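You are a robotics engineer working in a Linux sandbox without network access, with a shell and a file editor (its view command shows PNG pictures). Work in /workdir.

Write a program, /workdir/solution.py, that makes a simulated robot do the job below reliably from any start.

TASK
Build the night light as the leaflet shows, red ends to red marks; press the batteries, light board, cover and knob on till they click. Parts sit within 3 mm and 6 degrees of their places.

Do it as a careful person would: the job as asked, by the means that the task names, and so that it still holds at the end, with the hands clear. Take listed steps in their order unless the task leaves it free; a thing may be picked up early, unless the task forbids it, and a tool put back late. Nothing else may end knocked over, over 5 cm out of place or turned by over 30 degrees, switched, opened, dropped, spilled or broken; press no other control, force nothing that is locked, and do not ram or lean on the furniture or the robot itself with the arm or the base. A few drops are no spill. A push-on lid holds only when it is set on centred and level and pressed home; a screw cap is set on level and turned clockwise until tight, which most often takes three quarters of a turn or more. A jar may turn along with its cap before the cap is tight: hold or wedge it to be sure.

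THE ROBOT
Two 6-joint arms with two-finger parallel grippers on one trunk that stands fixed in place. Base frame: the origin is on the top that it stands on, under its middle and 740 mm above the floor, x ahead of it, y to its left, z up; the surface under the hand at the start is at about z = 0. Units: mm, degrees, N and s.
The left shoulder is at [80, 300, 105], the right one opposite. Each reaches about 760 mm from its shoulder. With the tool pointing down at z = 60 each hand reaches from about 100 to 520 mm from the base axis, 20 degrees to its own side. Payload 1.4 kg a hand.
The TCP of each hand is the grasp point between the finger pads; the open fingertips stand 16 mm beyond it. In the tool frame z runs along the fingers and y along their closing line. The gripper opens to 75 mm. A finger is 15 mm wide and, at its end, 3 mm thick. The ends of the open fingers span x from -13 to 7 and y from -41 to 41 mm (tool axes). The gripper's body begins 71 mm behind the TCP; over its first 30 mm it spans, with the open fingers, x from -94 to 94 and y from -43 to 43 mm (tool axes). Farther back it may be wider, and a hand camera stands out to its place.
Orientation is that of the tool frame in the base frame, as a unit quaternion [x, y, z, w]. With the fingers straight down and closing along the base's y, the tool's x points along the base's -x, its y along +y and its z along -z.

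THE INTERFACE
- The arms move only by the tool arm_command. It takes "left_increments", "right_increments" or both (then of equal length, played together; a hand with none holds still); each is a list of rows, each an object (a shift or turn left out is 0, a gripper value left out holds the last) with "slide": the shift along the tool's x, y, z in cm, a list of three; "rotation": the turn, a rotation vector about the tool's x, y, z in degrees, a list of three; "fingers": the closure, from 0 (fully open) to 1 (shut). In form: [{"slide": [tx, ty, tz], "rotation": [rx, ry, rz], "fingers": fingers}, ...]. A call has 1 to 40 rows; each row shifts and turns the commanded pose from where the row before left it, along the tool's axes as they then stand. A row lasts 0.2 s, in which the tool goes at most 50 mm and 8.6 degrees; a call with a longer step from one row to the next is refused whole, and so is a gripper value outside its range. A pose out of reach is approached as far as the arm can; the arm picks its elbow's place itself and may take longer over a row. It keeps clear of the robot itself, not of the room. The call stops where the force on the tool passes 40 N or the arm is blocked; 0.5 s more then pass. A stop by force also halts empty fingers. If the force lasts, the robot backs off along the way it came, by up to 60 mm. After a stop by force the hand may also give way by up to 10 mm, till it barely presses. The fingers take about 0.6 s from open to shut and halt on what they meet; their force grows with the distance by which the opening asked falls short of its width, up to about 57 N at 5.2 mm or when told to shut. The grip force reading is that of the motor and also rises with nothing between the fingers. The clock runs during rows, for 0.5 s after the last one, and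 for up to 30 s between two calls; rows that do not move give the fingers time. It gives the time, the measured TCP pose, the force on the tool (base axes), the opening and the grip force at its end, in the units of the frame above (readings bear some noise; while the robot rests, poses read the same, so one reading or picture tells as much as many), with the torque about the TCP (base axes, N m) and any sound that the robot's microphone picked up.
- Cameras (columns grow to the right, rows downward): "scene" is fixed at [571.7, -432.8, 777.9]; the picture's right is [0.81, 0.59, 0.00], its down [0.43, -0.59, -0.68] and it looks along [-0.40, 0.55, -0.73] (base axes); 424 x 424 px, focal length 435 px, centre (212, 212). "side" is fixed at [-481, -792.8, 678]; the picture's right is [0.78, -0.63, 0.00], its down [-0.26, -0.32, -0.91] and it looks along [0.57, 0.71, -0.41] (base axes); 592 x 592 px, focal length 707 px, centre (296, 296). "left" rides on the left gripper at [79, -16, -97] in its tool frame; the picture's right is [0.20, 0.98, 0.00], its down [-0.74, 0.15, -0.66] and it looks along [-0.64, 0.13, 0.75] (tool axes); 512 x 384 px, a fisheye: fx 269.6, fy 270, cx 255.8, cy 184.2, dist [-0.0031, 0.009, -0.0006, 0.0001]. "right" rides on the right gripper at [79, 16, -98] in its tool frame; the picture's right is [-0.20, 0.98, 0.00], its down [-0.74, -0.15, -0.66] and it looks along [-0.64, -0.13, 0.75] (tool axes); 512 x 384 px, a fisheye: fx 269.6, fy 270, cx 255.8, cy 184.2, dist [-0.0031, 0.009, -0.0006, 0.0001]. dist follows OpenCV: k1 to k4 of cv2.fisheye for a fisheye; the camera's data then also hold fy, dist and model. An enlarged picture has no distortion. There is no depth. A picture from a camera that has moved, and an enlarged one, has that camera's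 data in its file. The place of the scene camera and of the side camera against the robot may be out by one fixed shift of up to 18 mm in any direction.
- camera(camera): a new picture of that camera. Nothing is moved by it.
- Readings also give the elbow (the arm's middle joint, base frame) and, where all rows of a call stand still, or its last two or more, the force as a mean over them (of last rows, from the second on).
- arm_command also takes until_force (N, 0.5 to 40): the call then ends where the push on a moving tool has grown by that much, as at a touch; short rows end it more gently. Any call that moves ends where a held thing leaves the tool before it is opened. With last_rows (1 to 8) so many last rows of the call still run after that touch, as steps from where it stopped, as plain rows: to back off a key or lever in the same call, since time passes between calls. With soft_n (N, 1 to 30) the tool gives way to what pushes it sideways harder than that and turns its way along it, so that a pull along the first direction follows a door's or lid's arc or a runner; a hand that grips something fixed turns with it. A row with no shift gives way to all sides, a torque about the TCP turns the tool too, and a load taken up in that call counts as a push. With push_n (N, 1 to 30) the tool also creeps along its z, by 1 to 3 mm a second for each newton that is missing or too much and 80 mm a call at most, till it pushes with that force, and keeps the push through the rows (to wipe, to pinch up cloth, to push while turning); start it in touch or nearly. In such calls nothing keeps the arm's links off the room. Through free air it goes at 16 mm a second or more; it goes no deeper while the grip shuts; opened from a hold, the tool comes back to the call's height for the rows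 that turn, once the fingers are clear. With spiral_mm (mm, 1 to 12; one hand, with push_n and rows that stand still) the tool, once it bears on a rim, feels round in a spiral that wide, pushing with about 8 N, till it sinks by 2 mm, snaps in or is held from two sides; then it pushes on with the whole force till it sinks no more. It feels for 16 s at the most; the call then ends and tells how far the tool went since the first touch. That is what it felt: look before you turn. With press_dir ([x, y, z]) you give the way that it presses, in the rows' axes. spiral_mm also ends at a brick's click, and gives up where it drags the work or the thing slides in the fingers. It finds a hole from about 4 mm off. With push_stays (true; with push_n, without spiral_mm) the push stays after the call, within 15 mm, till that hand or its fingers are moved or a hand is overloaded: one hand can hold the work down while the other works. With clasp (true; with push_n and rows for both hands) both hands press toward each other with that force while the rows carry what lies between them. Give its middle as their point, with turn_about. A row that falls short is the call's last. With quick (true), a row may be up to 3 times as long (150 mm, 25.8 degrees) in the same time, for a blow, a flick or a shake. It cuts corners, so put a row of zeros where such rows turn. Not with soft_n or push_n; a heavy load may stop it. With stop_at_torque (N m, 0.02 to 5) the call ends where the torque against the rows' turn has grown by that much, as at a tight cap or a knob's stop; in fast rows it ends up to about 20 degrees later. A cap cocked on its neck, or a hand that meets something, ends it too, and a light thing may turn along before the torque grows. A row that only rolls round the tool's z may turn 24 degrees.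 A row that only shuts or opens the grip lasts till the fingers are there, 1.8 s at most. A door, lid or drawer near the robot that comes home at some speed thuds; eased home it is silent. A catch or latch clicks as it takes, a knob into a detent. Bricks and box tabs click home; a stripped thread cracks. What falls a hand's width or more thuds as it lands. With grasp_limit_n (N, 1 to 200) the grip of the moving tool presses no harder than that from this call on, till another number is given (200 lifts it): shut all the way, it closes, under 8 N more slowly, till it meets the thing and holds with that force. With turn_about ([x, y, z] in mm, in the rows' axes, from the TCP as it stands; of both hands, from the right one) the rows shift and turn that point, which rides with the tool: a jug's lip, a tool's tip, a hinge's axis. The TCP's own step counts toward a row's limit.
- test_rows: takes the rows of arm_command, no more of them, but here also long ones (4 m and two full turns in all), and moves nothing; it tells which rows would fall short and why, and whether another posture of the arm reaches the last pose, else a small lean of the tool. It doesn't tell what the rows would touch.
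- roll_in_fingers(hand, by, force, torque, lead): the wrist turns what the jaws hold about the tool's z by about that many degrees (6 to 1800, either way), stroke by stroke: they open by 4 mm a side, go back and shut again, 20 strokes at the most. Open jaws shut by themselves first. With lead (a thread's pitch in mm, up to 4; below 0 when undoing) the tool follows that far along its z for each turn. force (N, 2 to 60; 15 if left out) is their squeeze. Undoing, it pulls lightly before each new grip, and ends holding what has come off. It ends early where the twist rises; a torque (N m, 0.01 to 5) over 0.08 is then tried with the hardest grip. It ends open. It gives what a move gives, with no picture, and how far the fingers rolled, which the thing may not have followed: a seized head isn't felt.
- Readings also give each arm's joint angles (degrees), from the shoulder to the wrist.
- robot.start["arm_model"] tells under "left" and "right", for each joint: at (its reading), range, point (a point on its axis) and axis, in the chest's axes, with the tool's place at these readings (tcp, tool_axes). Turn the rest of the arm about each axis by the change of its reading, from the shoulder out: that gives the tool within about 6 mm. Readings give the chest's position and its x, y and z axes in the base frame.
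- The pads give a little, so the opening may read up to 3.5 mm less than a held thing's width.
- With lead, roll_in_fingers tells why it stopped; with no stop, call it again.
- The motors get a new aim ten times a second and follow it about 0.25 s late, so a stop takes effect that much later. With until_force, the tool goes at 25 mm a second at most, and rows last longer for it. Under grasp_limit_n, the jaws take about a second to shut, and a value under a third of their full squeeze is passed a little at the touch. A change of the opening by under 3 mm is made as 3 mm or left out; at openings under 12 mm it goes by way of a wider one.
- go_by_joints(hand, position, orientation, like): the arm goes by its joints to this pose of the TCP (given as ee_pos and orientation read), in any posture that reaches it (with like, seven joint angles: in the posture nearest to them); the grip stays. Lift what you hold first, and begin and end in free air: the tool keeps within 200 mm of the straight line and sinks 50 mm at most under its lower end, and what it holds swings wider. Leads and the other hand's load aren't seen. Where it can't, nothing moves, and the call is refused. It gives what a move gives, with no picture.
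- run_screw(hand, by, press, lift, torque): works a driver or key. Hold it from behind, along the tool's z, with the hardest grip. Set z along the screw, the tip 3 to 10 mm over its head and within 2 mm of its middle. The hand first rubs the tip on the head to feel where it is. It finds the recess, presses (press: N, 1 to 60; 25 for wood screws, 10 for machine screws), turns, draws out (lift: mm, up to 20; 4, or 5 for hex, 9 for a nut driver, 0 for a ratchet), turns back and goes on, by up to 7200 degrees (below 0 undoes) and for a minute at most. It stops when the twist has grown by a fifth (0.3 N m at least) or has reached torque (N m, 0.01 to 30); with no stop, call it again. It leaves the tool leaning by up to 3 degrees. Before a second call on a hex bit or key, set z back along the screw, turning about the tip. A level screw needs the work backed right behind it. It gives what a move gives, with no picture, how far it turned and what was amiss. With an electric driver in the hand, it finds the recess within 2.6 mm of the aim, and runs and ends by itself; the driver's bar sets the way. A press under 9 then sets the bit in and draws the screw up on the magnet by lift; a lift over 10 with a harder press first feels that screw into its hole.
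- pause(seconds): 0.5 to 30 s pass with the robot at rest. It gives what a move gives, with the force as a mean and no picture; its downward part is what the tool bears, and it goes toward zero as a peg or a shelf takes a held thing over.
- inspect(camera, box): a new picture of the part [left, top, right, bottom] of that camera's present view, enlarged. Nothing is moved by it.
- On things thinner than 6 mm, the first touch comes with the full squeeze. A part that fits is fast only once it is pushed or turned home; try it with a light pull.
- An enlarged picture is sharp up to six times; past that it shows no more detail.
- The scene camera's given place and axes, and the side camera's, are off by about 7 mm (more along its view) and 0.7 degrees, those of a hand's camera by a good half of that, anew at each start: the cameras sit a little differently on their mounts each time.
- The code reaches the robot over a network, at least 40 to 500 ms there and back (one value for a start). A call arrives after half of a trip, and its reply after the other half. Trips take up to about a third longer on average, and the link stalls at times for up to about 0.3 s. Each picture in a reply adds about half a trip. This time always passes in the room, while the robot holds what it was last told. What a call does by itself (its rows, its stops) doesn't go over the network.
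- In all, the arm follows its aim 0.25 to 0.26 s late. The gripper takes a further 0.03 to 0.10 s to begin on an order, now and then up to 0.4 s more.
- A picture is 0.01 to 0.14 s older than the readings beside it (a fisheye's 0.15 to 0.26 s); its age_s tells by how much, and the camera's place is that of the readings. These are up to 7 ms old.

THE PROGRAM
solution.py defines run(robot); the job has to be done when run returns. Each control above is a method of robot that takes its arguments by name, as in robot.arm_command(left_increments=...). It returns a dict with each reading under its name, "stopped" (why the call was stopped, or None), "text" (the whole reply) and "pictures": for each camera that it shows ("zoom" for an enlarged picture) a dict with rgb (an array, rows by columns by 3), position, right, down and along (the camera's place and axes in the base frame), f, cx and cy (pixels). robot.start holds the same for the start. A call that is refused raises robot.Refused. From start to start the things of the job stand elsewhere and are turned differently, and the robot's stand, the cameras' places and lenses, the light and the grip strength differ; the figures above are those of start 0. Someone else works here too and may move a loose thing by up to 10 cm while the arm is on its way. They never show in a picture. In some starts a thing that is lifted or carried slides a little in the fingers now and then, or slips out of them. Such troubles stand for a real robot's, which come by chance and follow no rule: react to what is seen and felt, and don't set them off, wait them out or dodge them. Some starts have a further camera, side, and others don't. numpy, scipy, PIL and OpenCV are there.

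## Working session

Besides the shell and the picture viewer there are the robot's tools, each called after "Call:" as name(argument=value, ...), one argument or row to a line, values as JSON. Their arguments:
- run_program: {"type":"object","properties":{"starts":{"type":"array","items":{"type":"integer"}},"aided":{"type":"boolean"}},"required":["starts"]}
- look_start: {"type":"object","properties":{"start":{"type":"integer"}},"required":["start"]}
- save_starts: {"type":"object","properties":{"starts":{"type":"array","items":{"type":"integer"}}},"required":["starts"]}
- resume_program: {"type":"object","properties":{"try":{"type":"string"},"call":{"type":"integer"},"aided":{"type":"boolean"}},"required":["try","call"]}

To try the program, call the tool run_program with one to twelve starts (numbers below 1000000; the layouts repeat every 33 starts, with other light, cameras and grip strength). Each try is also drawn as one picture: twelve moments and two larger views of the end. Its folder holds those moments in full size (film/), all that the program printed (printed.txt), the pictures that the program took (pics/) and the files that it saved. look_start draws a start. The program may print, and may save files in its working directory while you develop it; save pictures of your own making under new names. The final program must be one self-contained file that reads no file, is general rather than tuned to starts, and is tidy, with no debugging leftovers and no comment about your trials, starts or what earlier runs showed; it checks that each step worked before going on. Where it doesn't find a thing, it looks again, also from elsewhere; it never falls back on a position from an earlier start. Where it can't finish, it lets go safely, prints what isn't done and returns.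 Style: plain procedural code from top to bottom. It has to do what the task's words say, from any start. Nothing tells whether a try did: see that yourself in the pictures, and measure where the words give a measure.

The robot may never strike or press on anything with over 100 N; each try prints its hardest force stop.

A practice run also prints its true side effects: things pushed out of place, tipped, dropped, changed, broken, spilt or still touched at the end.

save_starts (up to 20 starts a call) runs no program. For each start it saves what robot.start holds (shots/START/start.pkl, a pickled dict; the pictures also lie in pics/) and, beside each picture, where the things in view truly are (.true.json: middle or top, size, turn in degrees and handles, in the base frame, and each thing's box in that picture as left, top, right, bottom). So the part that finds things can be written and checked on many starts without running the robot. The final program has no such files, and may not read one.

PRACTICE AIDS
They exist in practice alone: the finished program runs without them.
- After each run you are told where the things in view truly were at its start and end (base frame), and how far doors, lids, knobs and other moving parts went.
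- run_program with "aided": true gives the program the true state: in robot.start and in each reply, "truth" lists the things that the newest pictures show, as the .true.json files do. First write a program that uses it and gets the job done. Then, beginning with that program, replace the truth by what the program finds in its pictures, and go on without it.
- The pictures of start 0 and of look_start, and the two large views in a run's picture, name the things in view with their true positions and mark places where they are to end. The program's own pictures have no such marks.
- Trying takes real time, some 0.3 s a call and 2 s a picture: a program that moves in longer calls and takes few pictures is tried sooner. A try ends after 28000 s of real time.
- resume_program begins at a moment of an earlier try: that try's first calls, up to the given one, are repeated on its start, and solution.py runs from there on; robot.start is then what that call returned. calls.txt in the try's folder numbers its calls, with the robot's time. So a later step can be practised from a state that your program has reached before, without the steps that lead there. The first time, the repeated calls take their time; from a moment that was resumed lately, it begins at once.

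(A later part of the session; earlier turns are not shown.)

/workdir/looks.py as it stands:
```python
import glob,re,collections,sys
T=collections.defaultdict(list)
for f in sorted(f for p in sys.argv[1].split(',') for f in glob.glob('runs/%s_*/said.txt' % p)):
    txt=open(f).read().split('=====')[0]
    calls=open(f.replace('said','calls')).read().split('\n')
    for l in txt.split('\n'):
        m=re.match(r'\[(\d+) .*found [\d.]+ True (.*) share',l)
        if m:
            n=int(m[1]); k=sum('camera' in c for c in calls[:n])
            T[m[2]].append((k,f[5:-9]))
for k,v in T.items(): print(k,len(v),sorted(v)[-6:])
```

Call:
run_program(
  starts=[132,133,134,135,136,137,138,139,140,141,142,143],
)

```text
start 132: the program ran to its end; ended at 599 s after 323 calls; force stops 0; side effects: none; picture: runs/052_start132/film.png
truly, at the start (base frame, mm): lamp base middle [151.0, 56.0, 27.0], turned -4.0 degrees; wave panel middle [187.0, -81.0, 31.0], turned -106.0 degrees; hill panel middle [231.0, -93.0, 43.0], turned -106.0 degrees; mountain panel middle [275.0, -106.0, 56.0], turned -106.0 degrees; sun panel middle [318.0, -118.0, 70.0], turned -106.0 degrees; battery middle [368.0, 323.0, 7.0], turned -68.0 degrees; battery middle [228.0, 531.0, 7.0], turned -123.0 degrees; light board middle [171.0, 288.0, 8.0], turned 144.0 degrees; slotted cover middle [390.0, 78.0, 22.0], turned -78.0 degrees; dimmer knob middle [297.0, 187.0, 9.0], turned -89.0 degrees; battery rest middle [260.0, 430.0, 7.0], turned 0.0 degrees; panel rack middle [253.0, -99.0, 10.0], turned -106.0 degrees; leaflet middle [591.0, 16.0, 133.0], turned -87.0 degrees
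truly, at the end (base frame, mm): lamp base middle [151.0, 54.0, 27.0], turned -4.0 degrees; wave panel middle [151.0, 56.0, 65.0], turned -4.0 degrees; hill panel middle [152.0, 67.0, 77.0], turned -4.0 degrees; mountain panel middle [152.0, 79.0, 90.0], turned -4.0 degrees; sun panel middle [153.0, 90.0, 104.0], turned -4.0 degrees; battery middle [109.0, 29.0, 27.0], turned -4.0 degrees; light board middle [152.0, 73.0, 24.0], turned -4.0 degrees; slotted cover middle [151.0, 54.0, 32.0], turned -4.0 degrees; dimmer knob middle [149.0, 26.0, 51.0], turned 99.0 degrees; battery rest middle [260.0, 430.0, 7.0], turned 0.0 degrees; panel rack middle [253.0, -99.0, 10.0], turned -106.0 degrees
The night light is built.
calls 323 cpu 59

start 133: the program ran to its end; ended at 613 s after 331 calls; force stops 0; side effects: none; picture: runs/052_start133/film.png
truly, at the start (base frame, mm): lamp base middle [245.0, 211.0, 27.0], turned -122.0 degrees; wave panel middle [112.0, 23.0, 31.0], turned -110.0 degrees; hill panel middle [156.0, 7.0, 43.0], turned -110.0 degrees; mountain panel middle [199.0, -9.0, 56.0], turned -110.0 degrees; sun panel middle [241.0, -24.0, 70.0], turned -110.0 degrees; battery middle [53.0, 536.0, 7.0], turned 50.0 degrees; battery middle [380.0, 751.0, 7.0], turned 101.0 degrees; light board middle [222.0, 375.0, 8.0], turned 76.0 degrees; slotted cover middle [439.0, 253.0, 22.0], turned 89.0 degrees; dimmer knob middle [306.0, 489.0, 9.0], turned 115.0 degrees; leaflet middle [613.0, 278.0, 133.0], turned -92.0 degrees; battery rest middle [260.0, 630.0, 7.0], turned 0.0 degrees; panel rack middle [177.0, -1.0, 10.0], turned -110.0 degrees
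truly, at the end (base frame, mm): lamp base middle [245.0, 211.0, 27.0], turned -123.0 degrees; wave panel middle [247.0, 210.0, 65.0], turned 57.0 degrees; hill panel middle [257.0, 204.0, 77.0], turned 57.0 degrees; mountain panel middle [266.0, 199.0, 90.0], turned -123.0 degrees; sun panel middle [275.0, 192.0, 104.0], turned -123.0 degrees; battery middle [243.0, 260.0, 27.0], turned -123.0 degrees; battery middle [200.0, 193.0, 27.0], turned -123.0 degrees; light board middle [261.0, 201.0, 24.0], turned -123.0 degrees; slotted cover middle [245.0, 211.0, 32.0], turned -123.0 degrees; dimmer knob middle [222.0, 226.0, 51.0], turned -7.0 degrees; battery rest middle [260.0, 630.0, 7.0], turned 0.0 degrees; leaflet middle [613.0, 278.0, 133.0], turned -92.0 degrees; panel rack middle [177.0, 0.0, 10.0], turned -111.0 degrees
Trying again: the first battery is not where it was
Trying again: the rack is not where it was
The night light is built.
calls 331 cpu 55

start 134: the program ran to its end; ended at 595 s after 325 calls; force stops 0; side effects: none; picture: runs/052_start134/film.png
truly, at the start (base frame, mm): lamp base middle [181.0, 212.0, 27.0], turned -97.0 degrees; wave panel middle [119.0, 11.0, 31.0], turned -81.0 degrees; hill panel middle [164.0, 18.0, 43.0], turned -81.0 degrees; mountain panel middle [210.0, 25.0, 56.0], turned -81.0 degrees; sun panel middle [254.0, 31.0, 70.0], turned -81.0 degrees; battery middle [113.0, 442.0, 7.0], turned 166.0 degrees; battery middle [95.0, 543.0, 7.0], turned -24.0 degrees; light board middle [480.0, 538.0, 8.0], turned -28.0 degrees; slotted cover middle [351.0, 318.0, 22.0], turned -83.0 degrees; dimmer knob middle [270.0, 755.0, 9.0], turned 109.0 degrees; leaflet middle [585.0, 206.0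, 133.0], turned -91.0 degrees; panel rack middle [187.0, 21.0, 10.0], turned -81.0 degrees; battery rest middle [260.0, 630.0, 7.0], turned 0.0 degrees
truly, at the end (base frame, mm): lamp base middle [180.0, 213.0, 27.0], turned -97.0 degrees; wave panel middle [183.0, 213.0, 65.0], turned -97.0 degrees; hill panel middle [193.0, 212.0, 77.0], turned -97.0 degrees; mountain panel middle [204.0, 210.0, 90.0], turned -97.0 degrees; sun panel middle [215.0, 209.0, 104.0], turned -97.0 degrees; battery middle [147.0, 177.0, 27.0], turned -97.0 degrees; battery middle [157.0, 256.0, 28.0], turned -97.0 degrees; light board middle [199.0, 211.0, 24.0], turned -97.0 degrees; slotted cover middle [180.0, 213.0, 32.0], turned -97.0 degrees; dimmer knob middle [152.0, 217.0, 51.0], turned -171.0 degrees; panel rack middle [187.0, 21.0, 10.0], turned -81.0 degrees; leaflet middle [585.0, 206.0, 133.0], turned -91.0 degrees; battery rest middle [260.0, 630.0, 7.0], turned 0.0 degrees
Trying again: the second battery is not where it was
The night light is built.
calls 325 cpu 51

start 135: the program ran to its end; ended at 736 s after 390 calls; force stops 0; side effects: none; picture: runs/052_start135/film.png
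truly, at the start (base frame, mm): lamp base middle [412.0, 189.0, 27.0], turned 9.0 degrees; wave panel middle [287.0, 61.0, 31.0], turned -162.0 degrees; hill panel middle [301.0, 17.0, 43.0], turned -162.0 degrees; mountain panel middle [315.0, -27.0, 56.0], turned -162.0 degrees; sun panel middle [329.0, -69.0, 70.0], turned -162.0 degrees; battery middle [601.0, 183.0, 7.0], turned 143.0 degrees; battery middle [550.0, 279.0, 7.0], turned 135.0 degrees; light board middle [634.0, 335.0, 8.0], turned 26.0 degrees; slotted cover middle [357.0, 453.0, 22.0], turned -120.0 degrees; dimmer knob middle [499.0, 428.0, 9.0], turned 28.0 degrees; battery rest middle [629.0, 474.0, 7.0], turned -45.0 degrees; panel rack middle [308.0, -5.0, 10.0], turned -162.0 degrees; leaflet middle [535.0, -118.0, 133.0], turned -145.0 degrees
truly, at the end (base frame, mm): lamp base middle [412.0, 187.0, 27.0], turned 9.0 degrees; wave panel middle [412.0, 190.0, 65.0], turned -171.0 degrees; hill panel middle [410.0, 200.0, 77.0], turned -171.0 degrees; mountain panel middle [408.0, 211.0, 90.0], turned -171.0 degrees; sun panel middle [407.0, 222.0, 104.0], turned -171.0 degrees; battery middle [456.0, 166.0, 28.0], turned 8.0 degrees; battery middle [377.0, 153.0, 28.0], turned 8.0 degrees; light board middle [409.0, 206.0, 24.0], turned 9.0 degrees; slotted cover middle [412.0, 187.0, 32.0], turned 9.0 degrees; dimmer knob middle [416.0, 159.0, 51.0], turned 1.0 degrees; leaflet middle [535.0, -118.0, 133.0], turned -145.0 degrees; panel rack middle [308.0, -4.0, 10.0], turned -162.0 degrees
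Trying again: something lies where the first battery was to go
Trying again: the knob is not where it was
The night light is built.
calls 390 cpu 63

start 136: the program ran to its end; ended at 580 s after 331 calls; force stops 0; side effects: none; picture: runs/052_start136/film.png
truly, at the start (base frame, mm): lamp base middle [196.0, 72.0, 27.0], turned 158.0 degrees; wave panel middle [184.0, -224.0, 31.0], turned -64.0 degrees; hill panel middle [225.0, -203.0, 43.0], turned -64.0 degrees; mountain panel middle [267.0, -183.0, 56.0], turned -64.0 degrees; sun panel middle [307.0, -163.0, 70.0], turned -64.0 degrees; battery middle [502.0, 328.0, 7.0], turned 163.0 degrees; battery middle [404.0, 334.0, 7.0], turned 54.0 degrees; light board middle [379.0, 565.0, 8.0], turned 49.0 degrees; slotted cover middle [275.0, 244.0, 22.0], turned -175.0 degrees; dimmer knob middle [334.0, -6.0, 9.0], turned 108.0 degrees; panel rack middle [246.0, -193.0, 10.0], turned -64.0 degrees; battery rest middle [260.0, 430.0, 7.0], turned 0.0 degrees; leaflet middle [573.0, 43.0, 133.0], turned -96.0 degrees
truly, at the end (base frame, mm): lamp base middle [196.0, 73.0, 27.0], turned 157.0 degrees; wave panel middle [195.0, 70.0, 65.0], turned -22.0 degrees; hill panel middle [191.0, 60.0, 77.0], turned -22.0 degrees; mountain panel middle [187.0, 50.0, 90.0], turned -23.0 degrees; sun panel middle [183.0, 40.0, 104.0], turned -23.0 degrees; battery middle [244.0, 83.0, 27.0], turned 157.0 degrees; battery middle [170.0, 114.0, 28.0], turned 158.0 degrees; light board middle [189.0, 55.0, 24.0], turned 157.0 degrees; slotted cover middle [196.0, 73.0, 32.0], turned 157.0 degrees; dimmer knob middle [207.0, 98.0, 51.0], turned -35.0 degrees; battery rest middle [260.0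, 430.0, 7.0], turned 0.0 degrees; panel rack middle [245.0, -193.0, 10.0], turned -64.0 degrees
The night light is built.
calls 331 cpu 45

start 137: the program ran to its end; ended at 574 s after 322 calls; force stops 0; side effects: none; picture: runs/052_start137/film.png
truly, at the start (base frame, mm): lamp base middle [420.0, 281.0, 27.0], turned -83.0 degrees; wave panel middle [137.0, -129.0, 31.0], turned -56.0 degrees; hill panel middle [175.0, -103.0, 43.0], turned -56.0 degrees; mountain panel middle [213.0, -77.0, 56.0], turned -56.0 degrees; sun panel middle [249.0, -51.0, 70.0], turned -56.0 degrees; battery middle [396.0, 571.0, 7.0], turned 98.0 degrees; battery middle [186.0, 410.0, 7.0], turned 145.0 degrees; light board middle [488.0, 462.0, 8.0], turned -107.0 degrees; slotted cover middle [277.0, 98.0, 22.0], turned 96.0 degrees; dimmer knob middle [412.0, 476.0, 9.0], turned 30.0 degrees; battery rest middle [260.0, 530.0, 7.0], turned 0.0 degrees; panel rack middle [194.0, -90.0, 10.0], turned -56.0 degrees
truly, at the end (base frame, mm): lamp base middle [421.0, 282.0, 27.0], turned -83.0 degrees; wave panel middle [424.0, 282.0, 65.0], turned -83.0 degrees; hill panel middle [434.0, 283.0, 77.0], turned -82.0 degrees; mountain panel middle [445.0, 285.0, 90.0], turned -82.0 degrees; sun panel middle [457.0, 286.0, 104.0], turned -82.0 degrees; battery middle [398.0, 238.0, 27.0], turned -83.0 degrees; battery middle [388.0, 318.0, 27.0], turned -83.0 degrees; light board middle [440.0, 284.0, 24.0], turned -83.0 degrees; slotted cover middle [421.0, 282.0, 32.0], turned -82.0 degrees; dimmer knob middle [393.0, 278.0, 51.0], turned -33.0 degrees; battery rest middle [260.0, 530.0, 7.0], turned 0.0 degrees; panel rack middle [194.0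, -90.0, 10.0], turned -56.0 degrees
Trying again: the knob is not where it was
The night light is built.
calls 322 cpu 49

start 138: the program ran to its end; ended at 603 s after 313 calls; force stops 0; side effects: none; picture: runs/052_start138/film.png
truly, at the start (base frame, mm): lamp base middle [299.0, 93.0, 27.0], turned 176.0 degrees; wave panel middle [257.0, -182.0, 31.0], turned -91.0 degrees; hill panel middle [303.0, -183.0, 43.0], turned -91.0 degrees; mountain panel middle [349.0, -184.0, 56.0], turned -91.0 degrees; sun panel middle [393.0, -185.0, 70.0], turned -91.0 degrees; battery middle [543.0, 371.0, 7.0], turned 109.0 degrees; battery middle [172.0, 102.0, 7.0], turned 138.0 degrees; light board middle [113.0, 22.0, 8.0], turned 46.0 degrees; slotted cover middle [301.0, 255.0, 22.0], turned 170.0 degrees; dimmer knob middle [424.0, 328.0, 9.0], turned 139.0 degrees; panel rack middle [326.0, -184.0, 10.0], turned -91.0 degrees; battery rest middle [260.0, 430.0, 7.0], turned 0.0 degrees; leaflet middle [612.0, 103.0, 133.0], turned -88.0 degrees
truly, at the end (base frame, mm): lamp base middle [299.0, 93.0, 27.0], turned 177.0 degrees; wave panel middle [299.0, 91.0, 65.0], turned 177.0 degrees; hill panel middle [298.0, 80.0, 77.0], turned 177.0 degrees; mountain panel middle [298.0, 69.0, 90.0], turned 177.0 degrees; sun panel middle [297.0, 57.0, 104.0], turned 177.0 degrees; battery middle [260.0, 123.0, 27.0], turned 176.0 degrees; battery middle [340.0, 119.0, 28.0], turned 176.0 degrees; light board middle [298.0, 74.0, 24.0], turned 177.0 degrees; slotted cover middle [299.0, 93.0, 32.0], turned 177.0 degrees; dimmer knob middle [300.0, 121.0, 51.0], turned -108.0 degrees; battery rest middle [260.0, 430.0, 7.0], turned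 0.0 degrees; panel rack middle [325.0, -184.0, 10.0], turned -91.0 degrees
Trying again: the knob is not where it was
The night light is built.
calls 313 cpu 42

start 139: the program ran to its end; ended at 492 s after 289 calls; force stops 0; side effects: none; picture: runs/052_start139/film.png
truly, at the start (base frame, mm): lamp base middle [277.0, 158.0, 27.0], turned 91.0 degrees; wave panel middle [257.0, -100.0, 31.0], turned -73.0 degrees; hill panel middle [301.0, -87.0, 43.0], turned -73.0 degrees; mountain panel middle [345.0, -73.0, 56.0], turned -73.0 degrees; sun panel middle [388.0, -61.0, 70.0], turned -73.0 degrees; battery middle [367.0, 505.0, 7.0], turned 147.0 degrees; battery middle [166.0, 608.0, 7.0], turned -7.0 degrees; light board middle [433.0, 541.0, 8.0], turned 102.0 degrees; slotted cover middle [199.0, 392.0, 22.0], turned -101.0 degrees; dimmer knob middle [401.0, 341.0, 9.0], turned 17.0 degrees; battery rest middle [260.0, 530.0, 7.0], turned 0.0 degrees; panel rack middle [323.0, -80.0, 10.0], turned -73.0 degrees
truly, at the end (base frame, mm): lamp base middle [278.0, 157.0, 27.0], turned 92.0 degrees; wave panel middle [275.0, 157.0, 65.0], turned -89.0 degrees; hill panel middle [264.0, 157.0, 77.0], turned -89.0 degrees; mountain panel middle [253.0, 157.0, 90.0], turned -89.0 degrees; sun panel middle [242.0, 157.0, 104.0], turned -89.0 degrees; battery middle [307.0, 118.0, 27.0], turned 91.0 degrees; battery middle [304.0, 198.0, 28.0], turned 91.0 degrees; light board middle [259.0, 157.0, 24.0], turned 91.0 degrees; slotted cover middle [278.0, 157.0, 32.0], turned 91.0 degrees; dimmer knob middle [306.0, 158.0, 51.0], turned -132.0 degrees; battery rest middle [260.0, 530.0, 7.0], turned 0.0 degrees; panel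 rack middle [323.0, -80.0, 10.0], turned -73.0 degrees; leaflet middle [612.0, 238.0, 133.0], turned -95.0 degrees
The night light is built.
calls 289 cpu 42

start 140: the program ran to its end; ended at 589 s after 330 calls; force stops 0; side effects: none; picture: runs/052_start140/film.png
truly, at the start (base frame, mm): lamp base middle [352.0, -79.0, 27.0], turned 48.0 degrees; wave panel middle [404.0, -356.0, 31.0], turned -10.0 degrees; hill panel middle [413.0, -310.0, 43.0], turned -10.0 degrees; mountain panel middle [421.0, -265.0, 56.0], turned -10.0 degrees; sun panel middle [429.0, -221.0, 70.0], turned -10.0 degrees; battery middle [153.0, 191.0, 7.0], turned -69.0 degrees; battery middle [122.0, 138.0, 7.0], turned 15.0 degrees; light board middle [247.0, -242.0, 8.0], turned -96.0 degrees; slotted cover middle [206.0, 22.0, 22.0], turned 104.0 degrees; dimmer knob middle [67.0, -73.0, 9.0], turned 59.0 degrees; panel rack middle [417.0, -288.0, 10.0], turned -10.0 degrees; leaflet middle [526.0, 135.0, 133.0], turned -35.0 degrees; battery rest middle [21.0, 134.0, 7.0], turned 45.0 degrees
truly, at the end (base frame, mm): lamp base middle [352.0, -78.0, 27.0], turned 48.0 degrees; wave panel middle [350.0, -77.0, 65.0], turned 48.0 degrees; hill panel middle [342.0, -70.0, 77.0], turned 49.0 degrees; mountain panel middle [334.0, -62.0, 90.0], turned 48.0 degrees; sun panel middle [326.0, -55.0, 104.0], turned 48.0 degrees; battery middle [400.0, -67.0, 27.0], turned 48.0 degrees; battery middle [347.0, -127.0, 27.0], turned 48.0 degrees; light board middle [338.0, -66.0, 24.0], turned 48.0 degrees; slotted cover middle [352.0, -78.0, 32.0], turned 48.0 degrees; dimmer knob middle [373.0, -97.0, 51.0], turned -114.0 degrees; panel rack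 middle [417.0, -288.0, 10.0], turned -10.0 degrees; leaflet middle [526.0, 135.0, 133.0], turned -35.0 degrees; battery rest middle [21.0, 134.0, 7.0], turned 45.0 degrees
Trying again: the first battery has moved
Trying again: the mountain slipped out of the fingers
The night light is built.
calls 330 cpu 54

start 141: the program ran to its end; ended at 771 s after 354 calls; force stops 0; side effects: none; picture: runs/052_start141/film.png
truly, at the start (base frame, mm): lamp base middle [251.0, -178.0, 27.0], turned -94.0 degrees; wave panel middle [297.0, -358.0, 31.0], turned -111.0 degrees; hill panel middle [340.0, -375.0, 43.0], turned -111.0 degrees; mountain panel middle [383.0, -391.0, 56.0], turned -111.0 degrees; sun panel middle [425.0, -407.0, 70.0], turned -111.0 degrees; battery middle [350.0, 286.0, 7.0], turned 161.0 degrees; battery middle [311.0, 96.0, 7.0], turned 102.0 degrees; light board middle [425.0, 269.0, 8.0], turned 102.0 degrees; slotted cover middle [136.0, 49.0, 22.0], turned -73.0 degrees; dimmer knob middle [338.0, 207.0, 9.0], turned -2.0 degrees; panel rack middle [361.0, -383.0, 10.0], turned -111.0 degrees; battery rest middle [260.0, 230.0, 7.0], turned 0.0 degrees; leaflet middle [517.0, -61.0, 133.0], turned -90.0 degrees
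truly, at the end (base frame, mm): lamp base middle [252.0, -176.0, 27.0], turned -94.0 degrees; wave panel middle [255.0, -176.0, 65.0], turned 86.0 degrees; hill panel middle [266.0, -177.0, 77.0], turned 86.0 degrees; mountain panel middle [277.0, -177.0, 90.0], turned -94.0 degrees; sun panel middle [288.0, -178.0, 104.0], turned -94.0 degrees; battery middle [222.0, -214.0, 28.0], turned -93.0 degrees; battery middle [227.0, -134.0, 28.0], turned -93.0 degrees; light board middle [271.0, -177.0, 24.0], turned -94.0 degrees; slotted cover middle [252.0, -176.0, 32.0], turned -94.0 degrees; dimmer knob middle [224.0, -174.0, 51.0], turned 142.0 degrees; battery rest middle [260.0, 230.0, 7.0], turned 0.0 degrees; panel rack middle [361.0, -383.0, 10.0], turned -111.0 degrees; leaflet middle [517.0, -61.0, 133.0], turned -90.0 degrees
Trying again: the second battery is not where it was
The night light is built.
calls 354 cpu 58

start 142: the program ran to its end; ended at 564 s after 334 calls; force stops 0; side effects: none; picture: runs/052_start142/film.png
truly, at the start (base frame, mm): lamp base middle [297.0, 207.0, 27.0], turned -13.0 degrees; wave panel middle [119.0, -11.0, 31.0], turned -62.0 degrees; hill panel middle [160.0, 10.0, 43.0], turned -62.0 degrees; mountain panel middle [201.0, 32.0, 56.0], turned -62.0 degrees; sun panel middle [240.0, 52.0, 70.0], turned -62.0 degrees; battery middle [82.0, 624.0, 7.0], turned 62.0 degrees; battery middle [222.0, 428.0, 7.0], turned -67.0 degrees; light board middle [350.0, 414.0, 8.0], turned -136.0 degrees; slotted cover middle [453.0, 664.0, 22.0], turned 78.0 degrees; dimmer knob middle [446.0, 296.0, 9.0], turned -8.0 degrees; leaflet middle [615.0, 242.0, 133.0], turned -85.0 degrees; panel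 rack middle [180.0, 21.0, 10.0], turned -62.0 degrees; battery rest middle [260.0, 630.0, 7.0], turned 0.0 degrees
truly, at the end (base frame, mm): lamp base middle [297.0, 207.0, 27.0], turned -13.0 degrees; wave panel middle [298.0, 209.0, 65.0], turned -13.0 degrees; hill panel middle [300.0, 220.0, 77.0], turned -13.0 degrees; mountain panel middle [302.0, 230.0, 90.0], turned -13.0 degrees; sun panel middle [305.0, 241.0, 104.0], turned -13.0 degrees; battery middle [330.0, 170.0, 28.0], turned -13.0 degrees; battery middle [252.0, 188.0, 27.0], turned -13.0 degrees; light board middle [301.0, 225.0, 24.0], turned -13.0 degrees; slotted cover middle [297.0, 207.0, 32.0], turned -13.0 degrees; dimmer knob middle [291.0, 179.0, 51.0], turned -96.0 degrees; panel rack middle [180.0, 21.0, 10.0], turned -63.0 degrees; battery rest middle [260.0, 630.0, 7.0], turned 0.0 degrees
Trying again: the second battery is not where it was
The night light is built.
calls 334 cpu 50

start 143: the program ran to its end; ended at 656 s after 343 calls; force stops 0; side effects: none; picture: runs/052_start143/film.png
truly, at the start (base frame, mm): lamp base middle [217.0, -13.0, 27.0], turned -162.0 degrees; wave panel middle [255.0, -275.0, 31.0], turned -55.0 degrees; hill panel middle [292.0, -249.0, 43.0], turned -55.0 degrees; mountain panel middle [330.0, -222.0, 56.0], turned -55.0 degrees; sun panel middle [366.0, -196.0, 70.0], turned -55.0 degrees; battery middle [168.0, 459.0, 7.0], turned -88.0 degrees; battery middle [551.0, 208.0, 7.0], turned -6.0 degrees; light board middle [461.0, 258.0, 8.0], turned -129.0 degrees; slotted cover middle [275.0, 267.0, 22.0], turned 34.0 degrees; dimmer knob middle [418.0, 531.0, 9.0], turned -170.0 degrees; panel rack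 middle [311.0, -235.0, 10.0], turned -55.0 degrees; battery rest middle [260.0, 430.0, 7.0], turned 0.0 degrees; leaflet middle [537.0, -66.0, 133.0], turned -92.0 degrees
truly, at the end (base frame, mm): lamp base middle [217.0, -12.0, 27.0], turned -162.0 degrees; wave panel middle [218.0, -15.0, 65.0], turned 18.0 degrees; hill panel middle [221.0, -25.0, 77.0], turned 18.0 degrees; mountain panel middle [224.0, -36.0, 90.0], turned 18.0 degrees; sun panel middle [228.0, -46.0, 104.0], turned 18.0 degrees; battery middle [246.0, 27.0, 27.0], turned -162.0 degrees; battery middle [170.0, 2.0, 27.0], turned -162.0 degrees; light board middle [223.0, -31.0, 24.0], turned -162.0 degrees; slotted cover middle [217.0, -12.0, 32.0], turned -162.0 degrees; dimmer knob middle [208.0, 14.0, 51.0], turned 28.0 degrees; panel rack middle [311.0, -235.0, 10.0], turned -55.0 degrees; battery rest middle [260.0, 430.0, 7.0], turned 0.0 degrees
Trying again: the second battery is not where it was
The night light is built.
calls 343 cpu 62
```

```bash
cd /workdir; cp -r lib /tmp/lib_052; python looks.py 052 | cut -c1-150; grep -E "pressed|observe (first|second)" runs/052_start132/said.txt | cut -c1-110 | head -14; echo -- 133; grep -B6 -A5 "SETBACK the rack" runs/052_start133/said.txt | cut -c1-130; echo -- 135; grep -B16 -A6 "SETBACK something" runs/052_start135/said.txt | cut -c1-130
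```

```text
cover 12 [(3, '052_start137'), (3, '052_start140'), (4, '052_start135'), (5, '052_start132'), (5, '052_start139'), (5, '052_start143')]
rack 12 [(3, '052_start137'), (3, '052_start138'), (4, '052_start139'), (5, '052_start132'), (5, '052_start133'), (6, '052_start143')]
base 12 [(2, '052_start142'), (3, '052_start133'), (3, '052_start134'), (3, '052_start137'), (5, '052_start143'), (6, '052_start132')]
knob 12 [(2, '052_start142'), (3, '052_start135'), (5, '052_start143'), (6, '052_start132'), (6, '052_start134'), (6, '052_start137')]
first battery 12 [(3, '052_start140'), (4, '052_start133'), (6, '052_start134'), (6, '052_start137'), (7, '052_start132'), (10, '052_start143')]
board 12 [(4, '052_start142'), (5, '052_start134'), (5, '052_start136'), (5, '052_start143'), (6, '052_start137'), (7, '052_start132')]
second battery 12 [(5, '052_start139'), (6, '052_start137'), (8, '052_start132'), (8, '052_start133'), (8, '052_start134'), (14, '052_start143')]
rest 9 [(6, '052_start140'), (7, '052_start139'), (8, '052_start136'), (11, '052_start133'), (11, '052_start134'), (16, '052_start143')]
[61 109s]   #22 observe first battery share 0.98 n 92 odd 11 moved [-2.2 -1.  -1.2 -0.9 -0.6 -2.2]
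[63 113s]   #23 observe first battery share 1.00 n 137 odd 4 moved [ 1.3 -2.2  1.9  0.   0.7 -0.4]
[80 144s]   pressed 11 True [-0.9 -0.2  6.5]
[85 151s]   #28 observe first battery share 0.84 n 93 odd 2 moved [-0.6  1.3 -0.1 -0.  -0.5 -0. ]
[87 158s]   #29 observe second battery share 0.81 n 85 odd 2 moved [-4.6  0.5  2.  -0.2  0.4 -0.4]
[89 163s]   #30 observe second battery share 0.95 n 136 odd 3 moved [ 2.5  3.2  2.5 -0.6 -0.  -0.1]
[91 165s]   #31 observe second battery share 0.95 n 148 odd 4 moved [ 0.1  1.1  0.8  0.2  0.1 -0.3]
[109 199s]   pressed 11 True [ 1.2 -1.1  8. ]
[114 206s]   #36 observe second battery share 0.86 n 114 odd 2 moved [ 1.4  0.   0.9  0.5 -1.1  0.1]
[150 278s]   pressed 16 True [-1.  -0.5 17. ]
[172 325s]   pressed 16 True [-0.2 -1.1 16.4]
[196 368s]   pressed 16 True [ 0.2 -0.4 16.1]
-- 133
[225 418s] down wave [ 0.1 -0.5  6.9] [ 0.5 -0.2  1.1]
[226 420s] down wave [-1.  -0.6 -0.6] [ 0.6 -0.8  3.2]
[230 424s]   #65 observe wave share 0.97 n 103 odd 0 moved [ 0.3 -0.5 -0.2  0.5 -0.1 -0.2]
[230 424s] ===== hill left score 136 True out [0. 0. 1.] pitch 0
[232 433s]   #66 UNSEEN rack share 0.53 n 165 odd -1 moved [-0.6  1.3 -3.3  0.1 -0.   0.5]
[234 438s]   #67 UNSEEN rack share 0.50 n 157 odd -1 moved [ 1.7  0.2 -2.1 -0.1 -0.1  0.2]
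[234 438s] SETBACK the rack is not where it was
[236 442s]   mark rack [187.6   8.8] 0.33
[237 442s]   #68 found 0.39 True rack share 0.56 n 158 odd 0 moved [ 8.4  3.2 -0.5  0.3  0.   8.4]
[237 442s] ===== hill left score 129 True out [0. 0. 1.] pitch 10
[239 447s]   #69 observe rack share 0.57 n 139 odd 11 moved [ 0.9 -0.3 -3.3 -0.7  0.6 -0.1]
[241 451s] closed hill 3.2 [-0.2 -0.2 -0.2  0.  -0.1 -0.1]
-- 135
[41 66s] ===== first battery left score -9 False out [0. 0. 1.] pitch 20
[44 75s]   #19 observe first battery share 0.90 n 91 odd 4 moved [-5.7 -5.   0.7 -0.1  0.2 -0.3]
[46 83s]   #20 observe first battery share 0.89 n 103 odd 4 moved [-1.9 -3.4  5.  -0.1 -0.3 -0. ]
[48 85s]   #21 observe first battery share 0.83 n 124 odd 23 moved [-3.  -3.1  1.   0.4 -0.1 -0. ]
[52 92s]     unsettled [ 0.2 -0.9  0.8  0.2  0.  -0.1]
[53 94s] closed first battery 12.6 [-0.7 -0.3 -0.3  0.  -0.  -0.1]
[55 96s]   #22 held first battery share 0.88 n 92 odd -1 moved [ 0.8 -0.1 -1.9  0.5 -0.5  0.5]
[55 96s] halt first battery [428.3 363.3   7.4]
[57 103s]   #23 held first battery share 0.81 n 81 odd -1 moved [-0.2 -0.1 -0.   0.7  0.4  0.5]
[60 106s]   #24 observe rack share 0.95 n 171 odd 3 moved [ 2.8 -3.3 -1.2 -0.4 -0.3 -0.3]
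[61 106s]   #25 observe knob share 0.96 n 80 odd 1 moved [ 1.7  1.4  1.2  0.1 -0.2 -0.2]
[62 106s]   #26 observe cover share 1.00 n 235 odd 7 moved [-5.1  4.7 -0.4 -0.2 -0.3 -0.2]
[63 106s]   #27 observe second battery share 0.76 n 45 odd 5 moved [ 0.8  1.9 -2.2  0.1 -0.4 -0.2]
[64 106s]   #28 observe rest share 0.91 n 29 odd 0 moved [-0.5 -1.6 -0.1  0.  -0.1 -0. ]
[65 106s]   #29 observe base share 0.76 n 141 odd 2 moved [-0.9  0.9  0.4 -0.1  0.4 -0.1]
[66 106s]   #30 observe board share 0.96 n 195 odd 2 moved [-1.8 -0.4 -0.   0.4 -0.1  0.3]
[66 106s] SETBACK something lies where the first battery was to go
[66 106s] halt first battery [199.4  88.7   7.4]
[68 121s]   #31 held first battery share 0.90 n 92 odd -1 moved [-0.  -0.1 -0.1  0.8 -0.2  0.2]
[79 139s]   #32 observe first battery share 1.00 n 77 odd 3 moved [-1.1  0.4 -3.6 -0.4 -0.6 -0.3]
[79 139s] ===== first battery left score 130 True out [0. 0. 1.] pitch 0
[82 151s]   #33 observe first battery share 0.82 n 112 odd 4 moved [ 1.4  1.  -0.7 -0.1  1.6 -0.2]
[85 157s] closed first battery 12.9 [ 0.6 -0.4  0.4  0.1 -0.  -0.2]
```

```bash
cd /workdir && wc -l lib/* && cat build.sh && ls runs | tail -20
```

```text
   141 lib/10_geometry.py
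   175 lib/20_models.py
   259 lib/30_vision.py
    75 lib/35_leaflet.py
   158 lib/40_belief.py
   170 lib/50_room.py
   139 lib/55_motion.py
   182 lib/57_looking.py
   301 lib/58_search.py
   172 lib/60_grips.py
   462 lib/70_handling.py
    56 lib/90_run.py
  2290 total
#!/bin/bash
# build.sh dev [extra.py]  |  build.sh final
cd /workdir
if [ "$1" = final ]; then cat lib/*.py | grep -v -E '^\s*(TRACE|SAY|KEEP)\(' | cat -s > /tmp/s.py; python3 - <<'PY'
import re
s=''.join(open(f).read() for f in sorted(__import__('glob').glob('/workdir/lib/*.py')))
s=re.sub(r'^[ ]*(TRACE|SAY|KEEP)\(.*\n','',s,flags=re.M)
open('/workdir/solution.py','w').write(s.rstrip()+'\n')
PY
else cat lib/*.py $2 devlib/wrap.py > solution.py; fi
python3 -m py_compile solution.py && wc -l solution.py
051_start110
051_start112
051_start116
051_start121
051_start127
051_start68
051_start76
051_start93
052_start132
052_start133
052_start134
052_start135
052_start136
052_start137
052_start138
052_start139
052_start140
052_start141
052_start142
052_start143
```

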